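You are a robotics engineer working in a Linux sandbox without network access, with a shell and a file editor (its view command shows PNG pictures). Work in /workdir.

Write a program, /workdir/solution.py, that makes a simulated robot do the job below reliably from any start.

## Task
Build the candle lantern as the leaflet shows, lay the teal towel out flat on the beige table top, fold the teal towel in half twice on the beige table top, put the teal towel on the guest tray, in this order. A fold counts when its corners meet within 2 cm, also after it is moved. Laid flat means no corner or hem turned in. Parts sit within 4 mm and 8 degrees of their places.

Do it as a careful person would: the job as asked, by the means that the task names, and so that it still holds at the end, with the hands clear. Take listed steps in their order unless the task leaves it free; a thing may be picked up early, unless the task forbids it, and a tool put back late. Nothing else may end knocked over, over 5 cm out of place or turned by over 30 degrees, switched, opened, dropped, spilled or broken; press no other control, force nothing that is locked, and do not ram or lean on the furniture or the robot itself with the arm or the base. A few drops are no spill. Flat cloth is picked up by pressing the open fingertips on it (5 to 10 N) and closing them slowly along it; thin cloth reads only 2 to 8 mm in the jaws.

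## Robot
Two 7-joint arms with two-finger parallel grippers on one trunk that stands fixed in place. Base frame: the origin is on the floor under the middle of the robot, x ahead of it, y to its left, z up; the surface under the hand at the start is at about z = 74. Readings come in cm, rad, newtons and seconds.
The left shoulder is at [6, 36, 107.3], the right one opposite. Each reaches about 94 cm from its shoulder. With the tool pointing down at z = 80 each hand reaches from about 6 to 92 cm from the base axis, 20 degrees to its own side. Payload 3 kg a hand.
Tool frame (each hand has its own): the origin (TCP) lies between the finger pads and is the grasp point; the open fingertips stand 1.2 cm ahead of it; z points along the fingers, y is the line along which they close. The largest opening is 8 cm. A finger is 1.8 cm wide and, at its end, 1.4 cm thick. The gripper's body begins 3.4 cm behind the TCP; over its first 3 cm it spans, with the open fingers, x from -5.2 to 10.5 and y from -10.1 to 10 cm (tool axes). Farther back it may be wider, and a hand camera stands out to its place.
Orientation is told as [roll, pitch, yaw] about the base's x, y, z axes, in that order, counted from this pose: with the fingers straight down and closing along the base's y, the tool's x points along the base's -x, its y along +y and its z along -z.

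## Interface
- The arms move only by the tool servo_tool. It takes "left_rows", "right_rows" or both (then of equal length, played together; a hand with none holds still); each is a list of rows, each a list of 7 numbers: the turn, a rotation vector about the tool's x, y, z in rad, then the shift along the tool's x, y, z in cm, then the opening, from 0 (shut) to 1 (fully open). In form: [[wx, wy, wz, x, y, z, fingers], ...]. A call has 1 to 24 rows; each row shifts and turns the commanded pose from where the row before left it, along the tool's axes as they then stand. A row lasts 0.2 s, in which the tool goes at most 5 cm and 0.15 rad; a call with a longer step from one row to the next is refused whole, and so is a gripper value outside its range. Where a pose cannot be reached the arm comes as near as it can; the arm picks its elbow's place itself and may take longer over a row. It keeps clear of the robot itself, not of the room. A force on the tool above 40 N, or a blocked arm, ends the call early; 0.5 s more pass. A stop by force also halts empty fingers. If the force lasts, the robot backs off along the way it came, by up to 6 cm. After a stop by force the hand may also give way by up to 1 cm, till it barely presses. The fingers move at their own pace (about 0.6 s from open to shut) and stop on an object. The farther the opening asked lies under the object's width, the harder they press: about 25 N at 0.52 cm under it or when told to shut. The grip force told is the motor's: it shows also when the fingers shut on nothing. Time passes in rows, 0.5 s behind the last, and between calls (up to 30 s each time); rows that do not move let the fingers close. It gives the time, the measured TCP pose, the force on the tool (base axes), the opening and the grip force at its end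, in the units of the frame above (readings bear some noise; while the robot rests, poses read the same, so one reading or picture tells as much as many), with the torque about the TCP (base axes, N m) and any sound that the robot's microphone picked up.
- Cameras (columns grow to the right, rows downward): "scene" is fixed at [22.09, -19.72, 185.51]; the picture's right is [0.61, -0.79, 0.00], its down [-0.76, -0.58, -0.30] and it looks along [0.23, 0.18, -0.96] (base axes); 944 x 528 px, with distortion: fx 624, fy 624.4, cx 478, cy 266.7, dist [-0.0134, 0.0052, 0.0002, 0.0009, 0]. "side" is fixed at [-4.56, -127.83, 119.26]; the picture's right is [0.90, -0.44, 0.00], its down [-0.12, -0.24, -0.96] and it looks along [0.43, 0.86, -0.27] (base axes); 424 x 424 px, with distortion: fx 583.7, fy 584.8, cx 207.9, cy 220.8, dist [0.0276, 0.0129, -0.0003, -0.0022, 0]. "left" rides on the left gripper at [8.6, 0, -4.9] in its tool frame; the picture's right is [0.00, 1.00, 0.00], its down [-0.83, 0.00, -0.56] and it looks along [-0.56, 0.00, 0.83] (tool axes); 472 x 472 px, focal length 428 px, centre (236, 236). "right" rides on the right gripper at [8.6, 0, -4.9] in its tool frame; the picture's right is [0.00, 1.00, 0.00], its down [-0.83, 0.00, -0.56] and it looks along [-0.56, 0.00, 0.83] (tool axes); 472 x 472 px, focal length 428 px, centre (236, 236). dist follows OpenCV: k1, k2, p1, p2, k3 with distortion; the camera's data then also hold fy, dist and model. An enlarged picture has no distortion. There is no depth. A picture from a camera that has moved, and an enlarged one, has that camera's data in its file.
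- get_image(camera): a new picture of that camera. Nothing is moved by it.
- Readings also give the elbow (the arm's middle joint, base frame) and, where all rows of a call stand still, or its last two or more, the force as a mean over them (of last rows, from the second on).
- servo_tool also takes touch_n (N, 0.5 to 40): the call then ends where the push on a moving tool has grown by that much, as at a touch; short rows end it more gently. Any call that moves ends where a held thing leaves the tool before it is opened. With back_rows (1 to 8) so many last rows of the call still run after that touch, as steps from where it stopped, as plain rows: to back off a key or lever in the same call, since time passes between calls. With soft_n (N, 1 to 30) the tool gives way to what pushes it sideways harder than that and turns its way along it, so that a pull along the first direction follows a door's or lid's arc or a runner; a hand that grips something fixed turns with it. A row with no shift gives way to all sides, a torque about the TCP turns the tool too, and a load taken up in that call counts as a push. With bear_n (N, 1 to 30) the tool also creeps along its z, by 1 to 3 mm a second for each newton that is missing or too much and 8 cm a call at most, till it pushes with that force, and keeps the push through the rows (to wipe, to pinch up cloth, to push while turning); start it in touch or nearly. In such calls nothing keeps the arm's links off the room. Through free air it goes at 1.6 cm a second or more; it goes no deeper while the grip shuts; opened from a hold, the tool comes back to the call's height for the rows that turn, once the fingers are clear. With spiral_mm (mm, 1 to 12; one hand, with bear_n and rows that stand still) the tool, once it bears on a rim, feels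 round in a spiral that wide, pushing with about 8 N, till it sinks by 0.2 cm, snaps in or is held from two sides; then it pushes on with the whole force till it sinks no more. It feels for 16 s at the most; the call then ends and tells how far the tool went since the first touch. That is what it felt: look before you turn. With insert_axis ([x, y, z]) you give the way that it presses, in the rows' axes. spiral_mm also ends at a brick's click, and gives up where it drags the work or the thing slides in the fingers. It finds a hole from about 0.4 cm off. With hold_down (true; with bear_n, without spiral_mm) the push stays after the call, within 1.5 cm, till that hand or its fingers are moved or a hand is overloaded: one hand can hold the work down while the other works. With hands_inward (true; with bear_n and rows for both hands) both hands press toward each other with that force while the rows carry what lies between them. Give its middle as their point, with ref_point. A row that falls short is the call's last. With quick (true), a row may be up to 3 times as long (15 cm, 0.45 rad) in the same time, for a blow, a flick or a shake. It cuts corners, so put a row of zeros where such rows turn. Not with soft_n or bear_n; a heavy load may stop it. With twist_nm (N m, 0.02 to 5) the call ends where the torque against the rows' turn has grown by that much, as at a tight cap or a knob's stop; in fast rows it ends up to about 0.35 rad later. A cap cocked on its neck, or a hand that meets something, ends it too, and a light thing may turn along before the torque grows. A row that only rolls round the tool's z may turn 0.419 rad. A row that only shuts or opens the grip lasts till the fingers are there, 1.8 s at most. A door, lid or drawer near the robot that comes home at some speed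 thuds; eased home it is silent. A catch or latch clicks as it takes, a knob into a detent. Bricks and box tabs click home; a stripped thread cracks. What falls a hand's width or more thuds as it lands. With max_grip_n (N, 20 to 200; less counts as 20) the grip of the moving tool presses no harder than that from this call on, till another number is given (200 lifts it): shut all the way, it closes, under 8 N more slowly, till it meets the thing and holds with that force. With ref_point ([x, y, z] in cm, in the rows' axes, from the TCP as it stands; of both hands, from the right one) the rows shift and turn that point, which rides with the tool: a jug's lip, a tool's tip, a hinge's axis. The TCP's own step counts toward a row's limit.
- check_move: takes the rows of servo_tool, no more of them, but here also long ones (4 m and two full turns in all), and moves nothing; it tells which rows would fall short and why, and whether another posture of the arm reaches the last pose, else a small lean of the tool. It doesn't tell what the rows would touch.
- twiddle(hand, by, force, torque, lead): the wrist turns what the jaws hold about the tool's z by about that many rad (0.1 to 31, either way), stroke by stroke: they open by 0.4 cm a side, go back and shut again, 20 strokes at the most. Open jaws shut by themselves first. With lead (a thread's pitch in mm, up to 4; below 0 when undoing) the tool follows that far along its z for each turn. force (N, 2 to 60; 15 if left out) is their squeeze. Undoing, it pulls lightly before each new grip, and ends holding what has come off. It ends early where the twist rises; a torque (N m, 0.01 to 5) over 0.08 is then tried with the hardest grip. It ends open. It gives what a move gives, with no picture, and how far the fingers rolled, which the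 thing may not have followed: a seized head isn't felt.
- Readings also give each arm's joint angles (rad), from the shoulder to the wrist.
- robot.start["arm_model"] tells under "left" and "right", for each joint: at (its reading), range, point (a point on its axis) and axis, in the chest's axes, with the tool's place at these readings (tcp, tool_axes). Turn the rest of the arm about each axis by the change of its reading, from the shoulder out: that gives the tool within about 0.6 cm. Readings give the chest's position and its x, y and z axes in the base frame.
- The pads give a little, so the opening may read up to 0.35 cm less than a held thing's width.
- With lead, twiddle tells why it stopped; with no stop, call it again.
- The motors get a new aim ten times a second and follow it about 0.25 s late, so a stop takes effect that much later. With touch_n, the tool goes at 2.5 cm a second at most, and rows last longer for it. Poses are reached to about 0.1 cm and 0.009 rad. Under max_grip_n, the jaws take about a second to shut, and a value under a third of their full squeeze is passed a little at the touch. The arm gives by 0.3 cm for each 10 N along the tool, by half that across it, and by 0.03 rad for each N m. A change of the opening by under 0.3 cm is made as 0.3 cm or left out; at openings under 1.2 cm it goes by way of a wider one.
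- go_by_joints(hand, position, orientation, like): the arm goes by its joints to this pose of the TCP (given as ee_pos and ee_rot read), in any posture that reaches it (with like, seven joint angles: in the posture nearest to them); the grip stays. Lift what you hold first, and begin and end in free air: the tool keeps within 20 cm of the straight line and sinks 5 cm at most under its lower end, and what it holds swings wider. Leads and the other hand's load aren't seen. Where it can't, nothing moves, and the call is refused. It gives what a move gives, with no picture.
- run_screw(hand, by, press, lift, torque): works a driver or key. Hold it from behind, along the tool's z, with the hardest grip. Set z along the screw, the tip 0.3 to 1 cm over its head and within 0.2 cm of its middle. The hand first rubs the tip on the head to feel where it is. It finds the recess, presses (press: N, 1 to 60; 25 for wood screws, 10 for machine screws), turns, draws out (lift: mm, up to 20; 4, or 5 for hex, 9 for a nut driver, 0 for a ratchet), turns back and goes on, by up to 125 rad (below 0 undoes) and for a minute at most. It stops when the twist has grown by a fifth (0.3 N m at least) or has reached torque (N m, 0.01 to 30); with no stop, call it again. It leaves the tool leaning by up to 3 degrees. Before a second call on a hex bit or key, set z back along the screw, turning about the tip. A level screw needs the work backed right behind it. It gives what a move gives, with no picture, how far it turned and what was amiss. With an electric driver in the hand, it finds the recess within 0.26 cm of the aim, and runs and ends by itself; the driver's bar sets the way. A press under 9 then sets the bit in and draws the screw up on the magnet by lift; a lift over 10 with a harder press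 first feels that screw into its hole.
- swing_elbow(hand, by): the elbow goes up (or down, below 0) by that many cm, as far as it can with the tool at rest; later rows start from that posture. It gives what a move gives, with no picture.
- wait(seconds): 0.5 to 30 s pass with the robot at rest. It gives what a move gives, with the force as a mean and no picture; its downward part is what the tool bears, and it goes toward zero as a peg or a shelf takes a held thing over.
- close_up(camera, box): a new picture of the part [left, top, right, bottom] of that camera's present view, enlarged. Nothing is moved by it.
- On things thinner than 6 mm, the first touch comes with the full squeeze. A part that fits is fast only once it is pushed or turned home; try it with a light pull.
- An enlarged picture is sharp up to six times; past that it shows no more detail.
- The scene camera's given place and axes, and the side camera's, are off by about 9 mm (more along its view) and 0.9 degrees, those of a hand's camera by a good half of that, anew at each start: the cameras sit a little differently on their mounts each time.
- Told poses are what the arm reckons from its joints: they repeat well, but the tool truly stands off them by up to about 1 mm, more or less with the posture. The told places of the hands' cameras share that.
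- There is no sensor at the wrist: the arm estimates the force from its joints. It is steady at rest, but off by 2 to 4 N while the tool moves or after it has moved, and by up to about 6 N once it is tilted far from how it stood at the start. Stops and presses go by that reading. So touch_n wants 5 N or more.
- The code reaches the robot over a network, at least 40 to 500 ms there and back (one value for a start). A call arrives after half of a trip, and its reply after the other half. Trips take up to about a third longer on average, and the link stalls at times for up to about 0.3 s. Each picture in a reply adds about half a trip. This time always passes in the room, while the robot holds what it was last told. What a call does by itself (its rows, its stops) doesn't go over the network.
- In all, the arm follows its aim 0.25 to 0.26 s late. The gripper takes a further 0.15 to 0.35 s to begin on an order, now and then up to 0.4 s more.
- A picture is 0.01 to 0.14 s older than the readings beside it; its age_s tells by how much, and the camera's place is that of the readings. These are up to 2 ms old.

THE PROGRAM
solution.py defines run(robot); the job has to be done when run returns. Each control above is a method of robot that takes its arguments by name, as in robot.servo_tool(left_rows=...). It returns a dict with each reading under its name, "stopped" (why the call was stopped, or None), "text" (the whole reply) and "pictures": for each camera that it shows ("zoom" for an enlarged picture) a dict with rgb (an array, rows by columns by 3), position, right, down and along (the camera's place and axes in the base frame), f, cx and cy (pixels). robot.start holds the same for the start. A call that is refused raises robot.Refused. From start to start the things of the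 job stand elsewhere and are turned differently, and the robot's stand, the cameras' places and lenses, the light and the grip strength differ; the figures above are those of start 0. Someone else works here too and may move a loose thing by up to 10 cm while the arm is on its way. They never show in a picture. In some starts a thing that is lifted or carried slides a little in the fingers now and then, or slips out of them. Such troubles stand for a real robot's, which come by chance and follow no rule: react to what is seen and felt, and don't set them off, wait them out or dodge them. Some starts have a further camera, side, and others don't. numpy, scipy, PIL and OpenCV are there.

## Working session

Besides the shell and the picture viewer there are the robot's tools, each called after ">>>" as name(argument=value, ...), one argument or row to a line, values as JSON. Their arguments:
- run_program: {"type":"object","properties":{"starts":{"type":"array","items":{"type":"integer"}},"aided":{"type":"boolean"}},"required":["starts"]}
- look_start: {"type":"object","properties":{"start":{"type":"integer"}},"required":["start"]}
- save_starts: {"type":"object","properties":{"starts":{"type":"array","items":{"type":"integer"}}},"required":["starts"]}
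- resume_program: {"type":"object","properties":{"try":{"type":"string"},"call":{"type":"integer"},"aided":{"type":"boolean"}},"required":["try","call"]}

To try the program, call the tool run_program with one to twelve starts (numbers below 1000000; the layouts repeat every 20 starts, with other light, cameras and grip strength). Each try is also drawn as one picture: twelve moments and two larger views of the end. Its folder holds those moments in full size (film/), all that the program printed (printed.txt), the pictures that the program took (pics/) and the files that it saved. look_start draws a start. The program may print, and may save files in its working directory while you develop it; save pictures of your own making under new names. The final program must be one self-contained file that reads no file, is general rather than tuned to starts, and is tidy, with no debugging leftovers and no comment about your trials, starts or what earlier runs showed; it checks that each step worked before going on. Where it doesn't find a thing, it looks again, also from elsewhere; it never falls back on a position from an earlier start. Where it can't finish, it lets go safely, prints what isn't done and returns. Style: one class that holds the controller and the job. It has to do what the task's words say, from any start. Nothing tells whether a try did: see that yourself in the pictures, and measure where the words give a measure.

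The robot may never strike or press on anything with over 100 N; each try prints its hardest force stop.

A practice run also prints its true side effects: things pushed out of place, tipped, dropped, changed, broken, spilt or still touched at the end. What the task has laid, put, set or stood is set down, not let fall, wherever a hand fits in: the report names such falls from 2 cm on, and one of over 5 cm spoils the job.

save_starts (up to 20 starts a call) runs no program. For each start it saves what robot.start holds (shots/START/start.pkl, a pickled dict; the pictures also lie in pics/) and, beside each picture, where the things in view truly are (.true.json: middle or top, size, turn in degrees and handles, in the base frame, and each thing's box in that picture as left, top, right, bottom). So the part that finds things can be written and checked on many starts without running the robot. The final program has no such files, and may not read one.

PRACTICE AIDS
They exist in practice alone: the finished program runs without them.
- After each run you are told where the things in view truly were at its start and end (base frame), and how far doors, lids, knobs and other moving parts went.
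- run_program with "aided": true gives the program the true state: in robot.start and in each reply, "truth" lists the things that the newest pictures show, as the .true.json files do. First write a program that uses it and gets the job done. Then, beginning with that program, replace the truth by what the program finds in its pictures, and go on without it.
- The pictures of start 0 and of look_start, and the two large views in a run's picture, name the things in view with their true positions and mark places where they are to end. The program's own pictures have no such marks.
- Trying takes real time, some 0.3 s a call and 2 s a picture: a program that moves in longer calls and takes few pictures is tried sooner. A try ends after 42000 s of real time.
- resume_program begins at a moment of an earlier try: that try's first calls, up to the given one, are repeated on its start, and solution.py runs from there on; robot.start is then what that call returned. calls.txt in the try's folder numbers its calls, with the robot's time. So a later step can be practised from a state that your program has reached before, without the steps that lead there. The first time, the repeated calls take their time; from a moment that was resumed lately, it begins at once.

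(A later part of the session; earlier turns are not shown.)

```bash
cd /workdir && sed -n 330,640p src/main.py
```

```text
            edge = np.maximum(0, np.linalg.norm(slope_u * way[..., 1:] - slope_v * way[..., :1], axis=-1)
                              - np.linalg.norm(slope_u * way[..., :1] + slope_v * way[..., 1:], axis=-1))
            scores.append((edge / (edge + 0.025)).mean(1))
        return np.concatenate(scores)

    def ring_scores(self, view, radii, centres, angles):
        """The edge scores of level circles of these radii round each centre."""
        ring = np.vstack([radius * np.c_[np.cos(angles), np.sin(angles), 0 * angles] for radius in radii])
        return self.edge_scores(view, centres, ring, np.cross((0, 0, 1), ring))

    def fallen_scores(self, view, part, centres, angle):
        """The edge scores of a part that lies on its side at each centre, its axis at that angle."""
        axis, arc = vec(math.cos(angle), math.sin(angle), 0), np.linspace(0.3, math.pi - 0.3, 10)
        side = part.radii[0] * unit(np.cross(axis, centres.mean(0) - view.picture["position"]))
        rim = np.outer(np.cos(arc), side) + np.outer(np.sin(arc), np.cross(axis, side))
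        flank = np.outer(np.linspace(-0.45, 0.45, 10) * part.height, axis)
        points = np.vstack([rim + part.height / 2 * axis, rim - part.height / 2 * axis, flank + side, flank - side])
        return self.edge_scores(view, centres, points, np.vstack([np.cross(axis, rim)] * 2 + [axis] * 20))

    def fit_ring(self, view, radii, guess, span, depth=0.0, angles=np.linspace(0, 2 * math.pi, 48, endpoint=False)):
        """The centre of the best ring within span of a guess (and depth along the sight), and its score."""
        step = 0.1
        for _ in range(3):
            ways = np.array([(1, 0, 0), (0, 1, 0), 3 * unit(guess - view.picture["position"])])
            counts = [round(size / step) for size in (span, span, depth / 3)]
            centres = guess + step * lattice(*(np.arange(-count, count + 1) for count in counts)) @ ways
            scores = self.ring_scores(view, radii, centres, angles)
            guess, span, depth, step = centres[scores.argmax()], step, min(depth, 3 * step), step / 3
        return guess, scores.max()

    def calibrate(self, hand, radii, centre, views):
        """Finds how the camera sits on its mount from views of one ring at a known height."""
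        sightings = []
        for view in views:
            seen, score = self.fit_ring(view, radii, centre, 2.2, 3.0)
            if score > 0.4:
                sightings.append((view, self.in_camera(view, seen)))

        def misfit(unknowns):
            parts = [unknowns[:3] / (0.4, 0.4, 0.8), unknowns[3:6] / 0.006]
            for view, seen in sightings:
                local = self.in_camera(view, vec(*unknowns[6:], centre[2]), unknowns[:6])
                parts.append((local[:2] - seen[:2] * local[2] / seen[2]) / (0.01 + 0.001 * seen[2]))
                parts.append([(local[2] - seen[2]) / (0.05 + 0.0006 * seen[2] ** 2)])
            return np.concatenate(parts)

        if len(sightings) < 3:
            return False
        fit = least_squares(misfit, np.r_[np.zeros(6), centre[:2]], x_scale=[1, 1, 1, 0.02, 0.02, 0.02, 1, 1])
        if np.abs(fit.fun).max() > 5:
            return False
        self.mount[hand] = fit.x[:6]
        return True

    def views_from(self, hand, poses):
        for pose in poses:
            self.travel({hand: pose})
            yield self.look(hand)

    def look_down(self, hand, target, height):
        """A close view of a point, from straight above if the arm can manage that."""
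        poses = [self.viewpoint(target, height, pitch, -SIDE[hand] * yaw)
                 for pitch in (0.58, 0.3) for yaw in (0, 0.8, 1.6)]
        self.travel({hand: min(poses, key=lambda pose: self.strain(hand, *pose[:2])
                               + max(0, 3 - self.room(*pose[:2])))})
        return self.look(hand)

    def find_tray(self):
        """Finds the dark tray and the pocket at its far end; returns the view that showed them."""
        spots = [(55, -40), (50, -50), (62, -30), (48, -25), (66, -48)]
        if self.tray:
            spots.insert(0, self.tray.middle)
        for view in self.views_from("right", [self.overlook("right", spot, 55, 0.3) for spot in spots]):
            red, blue, light, seen = self.chart(view, TRAY.height)
            dark = ndimage.binary_closing(seen & (red + blue > 0.13) & (red > 0) & (light < -0.35), iterations=2)
            dark = largest(ndimage.binary_opening(ndimage.binary_fill_holes(dark), iterations=3))
            if not dark.any():
                continue
            tray = rectangle(cells(dark))
            if abs(tray.length - TRAY.length) < 2.5 and abs(tray.width - TRAY.width) < 2.5:
                tray.axis *= np.sign(tray.axis[0])
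                self.tray = tray
                self.pocket = above(tray.middle + TRAY.pocket * tray.axis, POCKET.height)
                return view
        raise RuntimeError("the tray was not found")

    def find_edges(self, views):
        """Finds the table's near and left edges, where the wood gives way to grey."""
        greys = []
        for view in views:
            red, blue, _, seen = self.chart(view, 0)
            greys.append(np.ma.masked_array(blue - red, ~seen))
        grey = np.ma.mean(np.ma.stack(greys), 0)

        def edge(band, axis, places, outward):
            profile = np.where(band.count(axis) > 25, np.ma.median(band, axis).filled(0), np.nan)
            shown = ~np.isnan(profile)
            wood = largest(ndimage.binary_closing(shown & (np.nan_to_num(profile) < 0.09), iterations=3))
            return outward * np.max(outward * places[wood])

        self.near = edge(grey[:, GRID_Y > self.tray.middle[1] + 15], 1, GRID_X, -1)
        self.wall = edge(grey[(GRID_X > self.near + 2) & (GRID_X < self.near + 32)], 0, GRID_Y, 1)

    def find_leaflet(self, views, least):
        """Finds the foot of the standing leaflet: a line with wood before it and paper behind it."""
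        votes = 0
        for view in views:
            red, blue, _, seen = self.chart(view, 0)
            paper = (blue - red > 0.3) & (red + blue / 2 > -0.12)
            votes = votes + seen * (1.0 * paper - (np.abs(blue - red) < 0.12))
        votes = np.sign(votes).astype(np.float32)[::2, ::2]
        offsets = lattice(*[np.arange(-65, 66) * 2 * CELL] * 2)
        best = (0, None, None)
        for angle in np.radians(np.arange(-30, 31, 1.5)):
            back = vec(math.cos(angle), math.sin(angle))
            depth, side = offsets @ back, np.abs(offsets @ across(back)) - LEAFLET.width / 2
            inside = (depth > 0) & (depth < 2) & (side < 0)
            kernel = (2.0 * inside - ((np.abs(depth) < 2) & (side < 3))).reshape(131, 131)
            scores = cv2.filter2D(votes, -1, kernel / np.abs(kernel).sum(), borderType=cv2.BORDER_CONSTANT)
            row, column = np.unravel_index(scores.argmax(), scores.shape)
            if scores.max() > best[0]:
                best = scores.max(), vec(GRID_X[2 * row], GRID_Y[2 * column]), back
        if best[0] > least:
            self.leaflet = Record(foot=best[1], back=best[2])

    def barred(self, ground):
        """Which of these places hold no loose part: those under the leaflet, in the pocket or seen to be empty."""
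        depth, side = ((ground - self.leaflet.foot) @ np.c_[self.leaflet.back, across(self.leaflet.back)]).T
        barred = ((np.linalg.norm(ground - self.pocket[:2], axis=1) < 5)
                  | ((depth > -2) & (np.abs(side) < LEAFLET.width / 2 + 1)))
        for place in self.mirages:
            barred |= np.linalg.norm(ground - place[:2], axis=1) < 1
        return barred

    def find_parts(self, names, views):
        """Finds standing parts by their rims, which agree between the views only at the right height."""
        ground = lattice(np.arange(self.near + 1, self.near + 58, 0.3), np.arange(-62, self.wall, 0.3))
        shape = (len(np.unique(ground[:, 0])), -1)
        angles = np.linspace(0, 2 * math.pi, 20, endpoint=False)
        found = {}
        for name in names:
            part = PARTS[name]
            centres = np.c_[ground, np.full(len(ground), TABLE + part.height)]
            total, count = np.zeros(len(ground)), np.zeros(len(ground))
            for view in views:
                inner = ndimage.minimum_filter(view.free, 41, mode="constant")
                column, row = np.clip(self.pixels(view, centres), 0, len(inner) - 1).astype(int).T
                seen = inner[row, column] > 0
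                if seen.any():
                    scores = np.zeros(len(ground))
                    scores[seen] = self.ring_scores(view, part.radii[:1], centres[seen], angles)
                    scores[cv2.blur(view.tint[..., 0], (15, 15))[row, column] < -0.27] /= 2    # the towel's weave
                    total += seen * np.log(ndimage.maximum_filter(scores.reshape(shape), 3).ravel() + 0.02)
                    count += seen
            scores = np.exp((total + math.log(0.4)) / (count + 1))
            scores[(count < 2) | self.barred(ground)] = 0
            for other, foot in {**self.places, **found}.items():
                if other in found or other not in names:
                    scores[np.linalg.norm(ground - foot[:2], axis=1) < 4] = 0
            if scores.max() > part.clarity:
                found[name] = above(ground[scores.argmax()], 0)
        self.places.update(found)
        return found

    def fallen_spots(self, name, views):
        """Up to three places that have the colour of a part, the likeliest first."""
        part, total, count = PARTS[name], 0, 0
        for view in views:
            red, blue, _, seen = self.chart(view, part.radii[0])
            total = total + seen * ~is_teal(red, blue) * np.clip((blue - red) / part.hue, 0, 1)
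            count = count + seen
        ground = lattice(GRID_X, GRID_Y)
        scores = cv2.GaussianBlur(total / (count + 0.3), (0, 0), 8).ravel()
        scores[self.barred(ground) | (np.abs(ground[:, 0] - self.near - 30) > 28) | (ground[:, 1] > self.wall - 2)] = 0
        spots = [foot[:2] for foot in self.places.values()]
        for _ in range(3):
            for spot in spots:
                scores[np.linalg.norm(ground - spot, axis=1) < 6] = 0
            if scores.max() > 0.28:
                spots.append(ground[scores.argmax()])
        return spots[len(self.places):]

    def fit_fallen(self, view, name, spot):
        """How a part lies near a spot: its middle, and the ways that its top may point; or None."""
        part = PARTS[name]
        middle, angle, step, turns = above(spot, part.radii[0]), 0.0, 0.2, np.arange(0, math.pi, 0.09)
        for span in (15, 4, 3):
            centres = middle + step * lattice(*[np.arange(-span, span + 1)] * 2, [0])
            scores = np.array([self.fallen_scores(view, part, centres, angle + turn) for turn in turns])
            turn, centre = np.unravel_index(scores.argmax(), scores.shape)
            middle, angle = centres[centre], angle + turns[turn]
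            step, turns = step / 2, np.linspace(-0.4, 0.4, 5) * step
        if scores.max() < 0.48:
            return None

        def wick(top):
            line = np.outer(np.arange(-0.6, 0.61, 0.05), np.cross(top, (0, 0, 1)))
            points = middle + (part.height / 2 + 0.6) * top + line
            light = cv2.remap(view.tint, self.pixels(view, points[None]), None, cv2.INTER_LINEAR)[0, :, 2]
            return np.max(ndimage.grey_closing(light, 11) - light)

        tops = [end * vec(math.cos(angle), math.sin(angle), 0) for end in (1, -1)]
        return Record(middle=middle, tops=[max(tops, key=wick)] if name == "candle" else tops, score=scores.max())

    def part_views(self):
        """Views of the left part of the table, where the lantern's parts are laid out."""
        left = min(self.wall - 22, 43)
        spots = [(20, left - 14), (20, left), (32, left - 3), (32, left - 17)]
        return list(self.views_from("left", [self.overlook("left", (self.near + x, y), 52, 0.45) for x, y in spots]))

    def survey(self):
        """Finds the tray, the table's edges, the leaflet and the parts, and calibrates both cameras."""
        self.travel({"left": self.viewpoint(above((46, 28), 0), 56, 0.5)})
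        far_view = self.find_tray()
        self.find_edges([self.look("left")])
        views = self.part_views()
        self.find_edges(views)
        for shift, least in ((0, 0.6), (8, 0.55), (-8, 0.45)):
            spot = self.near + 34 + shift, self.tray.middle[1] + 26
            views += self.views_from("right", [self.overlook("right", spot, 52, 0.3)])
            self.find_leaflet(views, least)
            if self.leaflet:
                break
        else:
            raise RuntimeError("the leaflet was not found")
        self.find_parts(list(PARTS), views[:4])
        for _ in range(3):
            poses = [self.viewpoint(self.pocket, *stance)
                     for stance in ((19, 0.4, 0), (10, 0, 0), (13, 0, 1.3), (18, 0, 0.2), (13, 0, -1.5))]
            poses = [pose for pose in poses if self.strain("right", *pose[:2]) < 1]
            if self.calibrate("right", POCKET.radii, self.pocket, [far_view, *self.views_from("right", poses)]):
                break
            far_view = self.find_tray()
        else:
            raise RuntimeError("the tray's pocket was not found")
        self.find_tray()
        self.park("right")
        for name in sorted(self.places, key=lambda name: np.linalg.norm(self.places[name][:2] - (55, 25))):
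            rim = self.places[name] + (0, 0, PARTS[name].height)
            close = max(11, 17 - PARTS[name].height)
            poses = [self.viewpoint(rim, *stance)
                     for stance in ((21, 0.2, -1), (21, 0.2, 0), (close, 0, 0.3), (20, 0.2, 1))]
            poses = [pose for pose in poses if self.strain("left", *pose[:2]) < 1 and self.room(*pose[:2]) > 2]
            if len(poses) > 2 and self.calibrate("left", PARTS[name].radii, rim, list(self.views_from("left", poses))):
                break

    def find_towel(self, view, height=0.4):
        """The towel's outline in a view: its points, area and rectangle, and its tips, sharpest first."""
        red, blue, _, seen = self.chart(view, height)
        mask = ndimage.binary_opening(seen & is_teal(red, blue))
        mask = largest(ndimage.binary_fill_holes(ndimage.binary_closing(mask, iterations=2)))
        points = cells(mask)
        if len(points) * CELL ** 2 < 15:
            return None
        disc = cv2.getStructuringElement(cv2.MORPH_ELLIPSE, (25, 25)).astype(np.float32)
        angles = 360 * cv2.filter2D((mask | ~seen).astype(np.float32), -1, disc / disc.sum())
        rim = mask & ~ndimage.binary_erosion(mask) & (angles < max(155, angles[mask].min() + 10))
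        tips = []
        for angle, point in sorted(zip(angles[rim], cells(rim)), key=lambda pair: pair[0]):
            if all(np.linalg.norm(point - tip.point) > 2.6 for tip in tips):
                inward = unit(points[np.linalg.norm(points - point, axis=1) < 4.5].mean(0) - point)
                tips.append(Record(point=point, inward=inward, angle=float(angle)))
        return Record(points=points, area=len(points) * CELL ** 2, tips=tips, box=rectangle(points), view=view,
                      whole=not (ndimage.binary_dilation(mask, iterations=3) & ~seen).any())

    def hem_score(self, view, start, end):
        """The share of the way between two points along which the view shows an unbroken hem."""
        shares, offsets = lattice(np.linspace(0.08, 0.92, 50), np.arange(-2.5, 2.55, 0.1)).T
        points = start + np.outer(shares, end - start) + np.outer(offsets, unit(across(end - start)))
        pixels = self.pixels(view, np.c_[points, np.full(len(points), TABLE + 0.8)]).reshape(50, -1, 2)
        strip = cv2.remap(view.tint, pixels, None, cv2.INTER_LINEAR)
        steps = np.linalg.norm(ndimage.gaussian_filter(strip, (0.8, 1, 0), order=(0, 1, 0)), axis=2)
        best = np.zeros(steps.shape[1])
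        for row in np.clip(steps / 0.02 - 0.5, 0, 1):
            best = ndimage.maximum_filter1d(best, 5) + row
        return best.max() / len(steps)

    def find_corners(self, view, tip, ways):
        """Measures how well the layers of the folded towel meet at its free corner, which is near tip.

        Counted along the two ways that lead inward from there, outer is the corner of the outline and
        top that of the top layer: the innermost point from which an edge runs along each way. spread
        allows for the bottom layer, which the first fold leaves hidden a little inward along the second way.
        """
        ticks = np.arange(-3, 8, 0.05)
        ground = lattice(ticks, ticks)
        pixels = self.pixels(view, tip + np.c_[ground @ ways, np.zeros(len(ground))]).reshape(len(ticks), -1, 2)
        patch = cv2.remap(np.log(view.picture["rgb"].astype(np.float32) + 20), pixels, None, cv2.INTER_LINEAR)
        red, blue, _ = cv2.split(cv2.remap(view.tint, pixels, None, cv2.INTER_LINEAR))
        cloth = largest(ndimage.binary_opening(is_teal(red, blue), iterations=2))
        runs = []
        for image in (patch, patch.transpose(1, 0, 2)):
            slope = ndimage.gaussian_filter(image, (1.3, 3, 0), order=(1, 0, 0))
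            edge = np.linalg.norm(slope - ndimage.gaussian_filter1d(slope, 3, 0), axis=2)
            run = np.clip(0.4 * edge / np.median(edge[120:, 120:]) - 0.6, 0, 1)
            for column in reversed(range(len(ticks) - 2)):
                onward = np.maximum(run[:, column + 1], 0.98 * ndimage.maximum_filter1d(run[:, column + 2], 3))
                run[:, column] = 0.975 * onward + 0.025 * run[:, column]
            runs.append(run)
        scores = np.minimum(runs[0], runs[1].T) * ndimage.binary_dilation(cloth, iterations=6)
        scores = ndimage.gaussian_filter(scores, 1)[:160, :160]
        if scores.max() < 0.65 or not cloth.any():
            raise RuntimeError("the folded towel shows no corner")
        rim = ground[cloth.ravel()]
        outer = rim[rim.sum(1) < rim.sum(1).min() + 3].min(0)
        peaks = scores == ndimage.maximum_filter(scores, 11)
        corners, scores = ticks[np.argwhere(peaks)], scores[peaks]
        clearest = scores[np.linalg.norm(corners - outer, axis=1) > 0.7].max()
        corners = corners[scores >= np.clip(clearest - 0.05, 0.65, 0.8)]
        top = corners[corners.sum(1).argmax()]
        spread = max(np.linalg.norm(corners - outer, axis=1).max(), math.dist(top, outer + (0, 1.3)))
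```

```bash
cd /workdir && sed -n 640,1010p src/main.py
```

```text
        spread = max(np.linalg.norm(corners - outer, axis=1).max(), math.dist(top, outer + (0, 1.3)))
        return Record(outer=tip[:2] + outer @ ways, top=tip[:2] + top @ ways, lag=top - outer, spread=spread)

    # ------------------------------------------------------------------ the lantern

    def sight_ring(self, hand, radii, guess, axes):
        """Hovers over a ring and measures its centre, always from the same place in the tool's axes."""
        for _ in range(3):
            self.travel({hand: (guess - axes @ (2.5, 0, 13), axes)})
            view = self.look(hand)
            centre, score = self.fit_ring(view, radii, guess, 2.0)
            if score < 0.45:
                return None, view
            if np.linalg.norm(centre - guess) < 0.8:
                break
            guess = centre
        return centre, view

    def foot_offset(self, view, name):
        """How far along the tool's x a held part's foot stands, by the arc that faces the camera."""
        part, (position, axes) = PARTS[name], self.pose[view.hand]
        angles = heading(axes[:, 0]) + np.linspace(-1.15, 1.15, 48)
        foot, score = self.fit_ring(view, part.radii[:1], position - (0, 0, part.grip), 0.9, angles=angles)
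        return (foot - position)[:2] @ axes[:2, 0] if score > 0.4 else None

    def search(self, name):
        """Looks for a part that is not where it was: round that place, then all over the table."""
        sweeps = [("left", [(self.near + x, self.wall - y) for x in (10, 24, 36) for y in (22, 38)]),
                  ("right", [(self.near + x, self.tray.middle[1] + y) for y in (44, 22, 2) for x in (10, 24, 36)])]
        if name in self.last_seen:
            spot = self.last_seen.pop(name)[:2]
            spot[1] = min(spot[1], self.wall - 20)
            sweeps.insert(0, ("left" if spot[1] > 5 else "right", spot + [(0, -6), (0, 5), (9, 0)]))
        for hand, spots in sweeps:
            self.park(OTHER[hand])
            poses = [self.overlook(hand, (max(x, 40), y), 50, 0.45 if x > 36 else 0.7) for x, y in spots]
            views = list(self.views_from(hand, poses))
            if self.find_parts([name], views):
                return
            if PARTS[name].hue and any(self.stand_up(name, spot) for spot in self.fallen_spots(name, views)):
                return
        self.mirages.clear()
        raise RuntimeError(f"the {name} was not found")

    def stand_up(self, name, spot):
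        """Stands a part up that has fallen near a spot; returns whether it lay there.

        The hand takes it with the wrist leaning over its top and tips it upright. Where the arm has no
        room for that, the part is first laid down in a better place.
        """
        part, hand = PARTS[name], "left" if spot[1] > 8 else "right"
        shoulder = vec(6, 36 * SIDE[hand])
        self.park(OTHER[hand])
        for _ in range(3):
            lie = self.fit_fallen(self.look_down(hand, above(spot, part.radii[0]), 22), name, spot)
            if not lie:
                return False
            grips = []
            for top, (pitch, flip) in itertools.product(lie.tops, ((0.85, 0), (0, 0), (0, math.pi))):
                point = above(lie.middle + (part.height / 2 - 0.56 * part.radii[0]) * top, max(part.radii[0], 2.2))
                grip = self.stance(hand, point, {wrap(heading(top) + flip): 0}, (pitch,))
                grip.point = point
                grip.cost += 20 * grip.fault - 10 * pitch * np.sign(top[:2] @ unit(spot - shoulder) + 0.35)
                grips.append(grip)
            grip = min(grips, key=lambda grip: grip.cost)
            self.travel({hand: (grip.point + (0, 0, 12), grip.axes, OPEN)})
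            self.move({hand: [(grip.point + (0, 0, 5),)]}, 3)
            self.grasp(hand, name, grip.point)
            self.rise([hand], 10, 1.0)
            foot = self.free_spot([hand])
            spot, yaws = foot[:2], [wrap(heading(foot[:2] - shoulder) + turn) for turn in (-1.57, 1.57)]
            ease = {yaw: abs(wrap(yaw - grip.yaw)) for yaw in yaws}
            stance = self.stance(hand, foot + (0, 0, part.grip), ease, (-0.62 if grip.pitch else 0,))
            self.set_down(hand, foot, stance.axes)
            if grip.pitch:
                self.park(hand)
                return True
            del self.places[name]
        return False

    def part_stance(self, hand, name, foot, pitches):
        yaws = {yaw: 0.4 * abs(yaw) for yaw in np.arange(-1.8, 1.81, 0.2)}
        return self.stance(hand, foot + (0, 0, PARTS[name].grip), yaws, pitches, ignore=name)

    def grasp(self, hand, name, grip):
        if self.move({hand: [(grip,)]}, 0.5, touch_n=9) and self.at(hand)[2] > grip[2] + 0.4:
            raise RuntimeError(f"the fingers met something on the way down to the {name}")
        self.fingers([hand], [0])
        if not -0.6 < self.gap(hand) - 2 * PARTS[name].radii[0] < 0.3:
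            raise RuntimeError(f"the fingers missed the {name}")
        self.held[hand] = name

    def pick(self, hand, name):
        """Takes a part by its sides, looking twice on the way down, and lifts it gently. Returns by how
        much foot_offset is out for this part."""
        part, foot = PARTS[name], self.places[name]
        stance = self.part_stance(hand, name, foot, (0, 0.15, 0.3, 0.45, -0.15) if hand == "left" else (0,))
        self.opening[hand] = OPEN
        rim, _ = self.sight_ring(hand, part.radii, foot + (0, 0, part.height), stance.axes)
        if rim is not None:
            self.move({hand: [(rim + (0, 0, 6),), (rim + (0, 0, 3),)]}, 3)
            nearer, score = self.fit_ring(self.look(hand), part.radii, rim, 1.0, 1.2)
        if rim is None or score < 0.45 or math.dist(nearer[:2], rim[:2]) > 0.8:
            self.last_seen[name] = self.places.pop(name)
            self.mirages.append(foot)
            raise RuntimeError(f"the {name} is no longer where it was")
        self.places[name] = foot = rim - (0, 0, part.height)
        self.grasp(hand, name, foot + (0, 0, part.grip))
        expected = (foot - self.at(hand))[:2] @ self.pose[hand][1][:2, 0]
        seen = self.foot_offset(self.look(hand), name) if hand == "right" else None
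        self.rise([hand], 8, 1.0)
        del self.places[name]
        return seen - expected if seen is not None and abs(seen - expected) < 0.35 else 0

    def free_spot(self, hands):
        """A place on the table, away from the other things, that these hands reach."""
        def freedom(xy):
            gaps = [np.linalg.norm(xy - foot[:2]) - 9 for foot in self.places.values()]
            gaps.append(np.linalg.norm(self.clutter - xy, axis=1).min() - 5)
            gaps += [4 - 2 * self.strain(hand, above(xy, height), attitude()) for hand in hands for height in (3, 20)]
            return min(gaps) - 0.02 * np.linalg.norm(xy - self.at(hands[0])[:2]) - 0.2 * max(0, xy[1] - 14)

        spots = lattice(self.near + np.arange(7, 29, 2), np.arange(self.tray.middle[1] + 20, self.wall - 14, 2))
        return above(max(spots, key=freedom), 0)

    def set_down(self, hand, foot, axes=None):
        """Lowers the held part onto the table; without axes, the tool keeps the pitch that it has."""
        name = self.held[hand]
        grip = foot + (0, 0, PARTS[name].grip)
        if axes is None:
            axes = self.part_stance(hand, name, foot, (math.asin(self.pose[hand][1][2, 0]),)).axes
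        self.travel({hand: (grip + (0, 0, 9), axes)})
        if self.move({hand: [(grip + (0, 0, 2),)]}, 0.5, touch_n=9):
            self.clutter = np.vstack([self.clutter, foot[:2]])
            self.rise([hand], 6)
            raise RuntimeError(f"something lies where the {name} was to stand")
        self.move({hand: [(above(foot, 1.7),)]}, 0.3, touch_n=6)
        self.fingers([hand], [OPEN])
        self.held[hand], self.places[name] = None, foot
        self.rise([hand], 12)

    def insert(self, name, bias):
        """Lowers the held part into its seat, lets go once it is home, and checks how it stands."""
        part, cup = PARTS[name], PARTS["cup"]
        radii, height = (POCKET.radii, POCKET.height) if name == "cup" else (cup.radii, cup.seat + cup.height)
        axes = attitude()
        self.travel({"right": (above(self.pocket[:2] - 14 * self.tray.axis + (0, 15), part.grip + 9), axes)})
        for _ in range(4):
            target, view = self.sight_ring("right", radii, above(self.pocket, height), axes)
            if target is None:
                raise RuntimeError(f"the seat of the {name} is no longer where it was")
            self.pocket = above(target, POCKET.height)
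            offset = self.foot_offset(view, name)
            if offset is None or abs(offset - bias) > 0.7:
                raise RuntimeError(f"the {name} has slid in the fingers")
            home = above(target - (offset - bias) * axes[:, 0], part.seat + part.grip)
            self.move({"right": [(above(home, part.lip + part.grip + 3),),
                                 (above(home, part.lip + part.grip + 1),)]}, 2.5)
            self.move({"right": [(home - (0, 0, 0.5),)]}, 0.4, touch_n=6)
            if 0.35 < self.at("right")[2] - home[2] < 2.3:
                self.fingers(["right"], [0, 0], bear_n=8, spiral_mm=3)
            if abs(self.at("right")[2] - home[2]) < 0.35:
                break
            self.rise(["right"], part.lip + 1, 1.5)
        else:
            raise RuntimeError(f"the {name} does not go into its seat")
        self.fingers(["right"], [OPEN])
        self.held["right"], self.places[name] = None, above(target, part.seat)
        self.move({"right": [(above(self.at("right"), part.seat + part.height + 3),)]}, 2)
        if not self.seated(name):
            raise RuntimeError(f"the {name} does not stand in its seat")
        del self.places[name]

    def seated(self, name):
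        part = PARTS[name]
        rim, _ = self.sight_ring("right", part.radii, above(self.pocket, part.seat + part.height), attitude())
        return rim is not None and np.linalg.norm((rim - self.pocket)[:2]) < 0.55

    def build_lantern(self):
        self.survey()
        self.clutter = self.look_at_towel().points[::20]
        for name in PARTS:
            self.mirages.clear()
            for _ in range(8):
                try:
                    if name not in self.places:
                        self.search(name)
                    if self.strain("right", self.places[name] + (3, 3, 20), attitude()) > 0:
                        self.park("right")
                        self.pick("left", name)
                        self.set_down("left", self.free_spot(HANDS))
                    self.park("left")
                    self.insert(name, self.pick("right", name))
                    print(f"The {name} stands in its seat.")
                    break
                except RuntimeError as trouble:
                    print(f"Setback: {trouble}")
                    self.let_go()
                    self.park("left")
                    self.find_tray()
            else:
                raise RuntimeError(f"the {name} could not be put in its place")

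    # ------------------------------------------------------------------ handling cloth

    @property
    def bench(self):
        """The free stretch of table between the tray, the leaflet and the robot."""
        right = self.tray.middle[1] + (np.abs(self.tray.axis) @ (TRAY.width, TRAY.length)) / 2
        ends = [self.leaflet.foot + side * LEAFLET.width / 2 * across(self.leaflet.back) for side in (-1, 1)]
        return Record(near=max(self.near + 1.3, 25.5), far=min(end[0] for end in ends), middle=max(0, right + 29.5))

    def look_at_towel(self, spot=None, height=58):
        """Looks for the towel with the right hand, moving on till it sees all of it."""
        self.park("left")
        middle = vec(max(self.near + 16.5, 42), self.bench.middle)
        spots = [middle if spot is None else spot, middle + (8, -25), middle + (8, 15), self.tray.middle]
        towel = None
        for _ in range(4):
            self.travel({"right": self.overlook("right", spots.pop(0) + (0.11 * height, 0), height, 0.4)})
            towel = self.find_towel(self.look("right")) or towel
            if towel and towel.whole:
                break
            if towel:
                spots.insert(0, towel.box.middle)
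                height = 60
        if not towel:
            raise RuntimeError("the towel was not found")
        return towel

    def pinch(self, grips, opening, layers=1, start=5.3, outward=None, lift=(0, 0, 2), base=0.0):
        """Presses the open fingertips on the cloth and closes them slowly along it; grips maps each hand
        to a spot and its axes. Returns the hands that came up empty.

        With outward, the spot is that of the inner fingertip, which stays there while the outer one
        comes from beyond the hem. That one is set so much lower that it takes the given number of
        layers; it is set higher instead where the layer lies on other cloth, which reaches up to base.
        """
        def pose(hand, gap, height):
            spot, axes = grips[hand]
            point = above(spot, height)
            if outward is not None:
                sign = np.sign(axes[:2, 1] @ outward)
                slant = min(0.25, 0.3 * layers / gap) if layers > 1 else -0.05 if base else 0.05
                axes = tilted(axes, sign * axes[:2, 1], slant)
                point += sign * axes[:, 1] * gap / 2
            return on_tips(point, axes, gap)

        self.move({hand: [pose(hand, opening, start + 3), pose(hand, opening, start)] for hand in grips}, 3)
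        if any(np.linalg.norm(self.at(hand) - pose(hand, opening, start)[0]) > 1 for hand in grips):
            raise RuntimeError("the towel lies out of reach")
        resting = np.mean([self.state[hand + "_wrist_force"][2] for hand in grips])
        press = 10 + float(np.clip(resting - 0.5, -1.5, 2.5))
        lowest = base + 0.3 * layers + (0.1 if outward is None else -0.2)
        self.move({hand: [pose(hand, opening, lowest)] for hand in grips}, 0.5, touch_n=8)
        gaps = [opening] * 2 + list(np.arange(opening, 0.7 + 0.45 * layers, -0.36))
        while gaps:
            steps = {}
            for hand in grips:
                height = self.at(hand)[2] - pose(hand, gaps[0], 0)[0][2]
                shut = (*pose(hand, gaps[-1] - 0.4, height)[:2], 0)
                steps[hand] = [pose(hand, gap, height) for gap in gaps] + [shut] * 2
            if not self.play(steps, bear_n=press):
                break
            gaps = [gap for gap in gaps[1:] if gap < max(map(self.gap, grips)) - 0.1]
        else:
            self.fingers(grips, [0, 0])
        for hand in grips:
            self.held[hand] = "towel"
        goals = {hand: [(self.at(hand) + lift,)] for hand in grips}
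        try:
            self.move(goals, 1.5)
        except RuntimeError:
            self.move(goals, 1.5)
        missed = [hand for hand in grips if self.gap(hand) < 0.15]
        for hand in missed:
            self.held[hand] = None
        return missed

    def check_hold(self, hands, least=0.1):
        if any(self.gap(hand) < least for hand in hands):
            raise RuntimeError("the towel slipped out of the fingers")

    def release(self, hands, opening=4.0, still=None):
        """Opens the fingers slowly; with still, the finger that lies that way stays where it is."""
        steps = {}
        for hand in hands:
            position, axes = self.pose[hand]
            shift = 0 if still is None else -axes[:, 1] * np.sign(axes[:2, 1] @ still) / 2
            steps[hand] = [(position + shift * (gap - self.gap(hand)) + (0, 0, 0.03 * row), axes, gap)
                           for row, gap in enumerate(np.linspace(self.gap(hand) + 0.8, opening, 7), 1)]
            self.held[hand] = None
        self.play(steps)

    def turn_out(self, way, opening):
        """Lets go of a hem that has curled back, and sweeps it over with the trailing fingers."""
        self.release(HANDS, opening, way)
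        sweep = ((opening / 2 + 0.5, 0.1), (opening / 2 + 3.7, 2.3), (opening / 2 + 3.7, 8))
        self.move({hand: [(self.at(hand) + (*(ahead * way), up), tilted(self.pose[hand][1], -way, 0.1))
                          for ahead, up in sweep] for hand in HANDS}, 2)

    # ------------------------------------------------------------------ laying the towel flat

    def tip_grip(self, hand, tip, closing, inset=3.2, turn=0.0):
        """Where and how to pinch a tip, the fingers closing about along the given direction."""
        xy = tip.point + inset * tip.inward
        yaws, skews = {}, ((0, 0), (-0.4, 1), (0.4, 1), (-0.8, 2), (0.8, 2), (1.57, 3))
        for flip, (skew, cost) in itertools.product((-1, 1), skews):
            yaw = wrap(heading(closing) + flip * math.pi / 2 + skew)
            later = SIDE[hand] * wrap(yaw + turn)
            yaws[yaw] = cost + 0.5 * abs(later + 0.6) + 3 * max(0, later - 1.4, -2.2 - later)
        stance = self.stance(hand, above(xy, 1.6), yaws)
        stance.xy = xy
        return stance

    def take_tip(self, hand, tip, crosswise=False):
        """Pinches a tip of the towel after a closer look; returns the way the cloth ran from it."""
        for attempt in range(4):
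            grip = self.tip_grip(hand, tip, across(tip.inward) if crosswise else tip.inward)
            self.travel({hand: (above(tip.point + 2 * tip.inward, 16), grip.axes, OPEN)})
            towel = self.find_towel(self.look(hand))
            tips = [seen for seen in (towel.tips if towel else [])
                    if np.linalg.norm(seen.point - tip.point) < 4 + attempt]
            if tips:
                tip = min(tips, key=lambda seen: np.linalg.norm(seen.point - tip.point) + seen.angle / 30)
            elif not towel or np.linalg.norm(towel.points - tip.point - 3 * tip.inward, axis=1).min() > 1:
                break
            grip = self.tip_grip(hand, tip, across(tip.inward) if crosswise else tip.inward, 3.2 + 0.6 * attempt)
            if not self.pinch({hand: (grip.xy, grip.axes)}, 6.0 if attempt or crosswise else 5.0):
                return wrap(heading(tip.inward) - grip.yaw)
            crosswise = not crosswise
        raise RuntimeError("a tip of the towel could not be pinched")

    def stretch(self, span, yaws):
        """Lifts the towel with both hands and draws it taut; returns how far apart the hands are."""
        bench = self.bench
        x = max(bench.near + 23, 53)
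        self.move({hand: [(above(self.at(hand), max(12, self.at(hand)[2] - TABLE)),),
                          (above((x, bench.middle + SIDE[hand] * span / 2), 34), attitude(yaws[hand]))]
                   for hand in HANDS})
        for _ in range(3):
            self.check_hold(HANDS)
            self.move({hand: [(above((x, bench.middle + SIDE[hand] * 27), 34),)] for hand in HANDS}, 0.5, touch_n=5)
            span = self.at("left")[1] - self.at("right")[1]
            if span > 53 or self.state["right_wrist_force"][1] - self.state["left_wrist_force"][1] > 4:
                break
        self.check_hold(HANDS)
        return span

    def spread(self, span, yaws, length, margin):
        """Lays the towel, which hangs so long from both hands, on the bench from the far side to the near.
        Its hem meets the table in motion, so that it trails out. margin is the cloth in the fingers."""
        bench = self.bench
        end = bench.near + margin
        run = min(length + 8, bench.far + 0.3 - end)

        def path(hand, points):
            y = bench.middle + SIDE[hand] * span / 2
            axes = self.stance(hand, above((end, y), 2.4), {yaws[hand]: 0}).axes
            return [(above((end + back, y), height), axes) for back, height in points]

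        self.move({hand: path(hand, [(run, length + 1.2)]) for hand in HANDS}, 3)
        self.note(self.robot.wait(seconds=1.5))
        self.check_hold(HANDS)
        curve = [(run - 3, length + 0.2), (run - 11, length - 2.7), (0.42 * run, 0.6 * length), (3.5, 4.4), (0, 2.4)]
        self.move({hand: path(hand, curve) for hand in HANDS}, 4.8)

    def trail(self, hand):
        """Hangs the towel from one hand and draws its end along the table; returns the tip of that end.

        The end has to meet the table at a shallow angle, or it rolls under and shows blunt.
```

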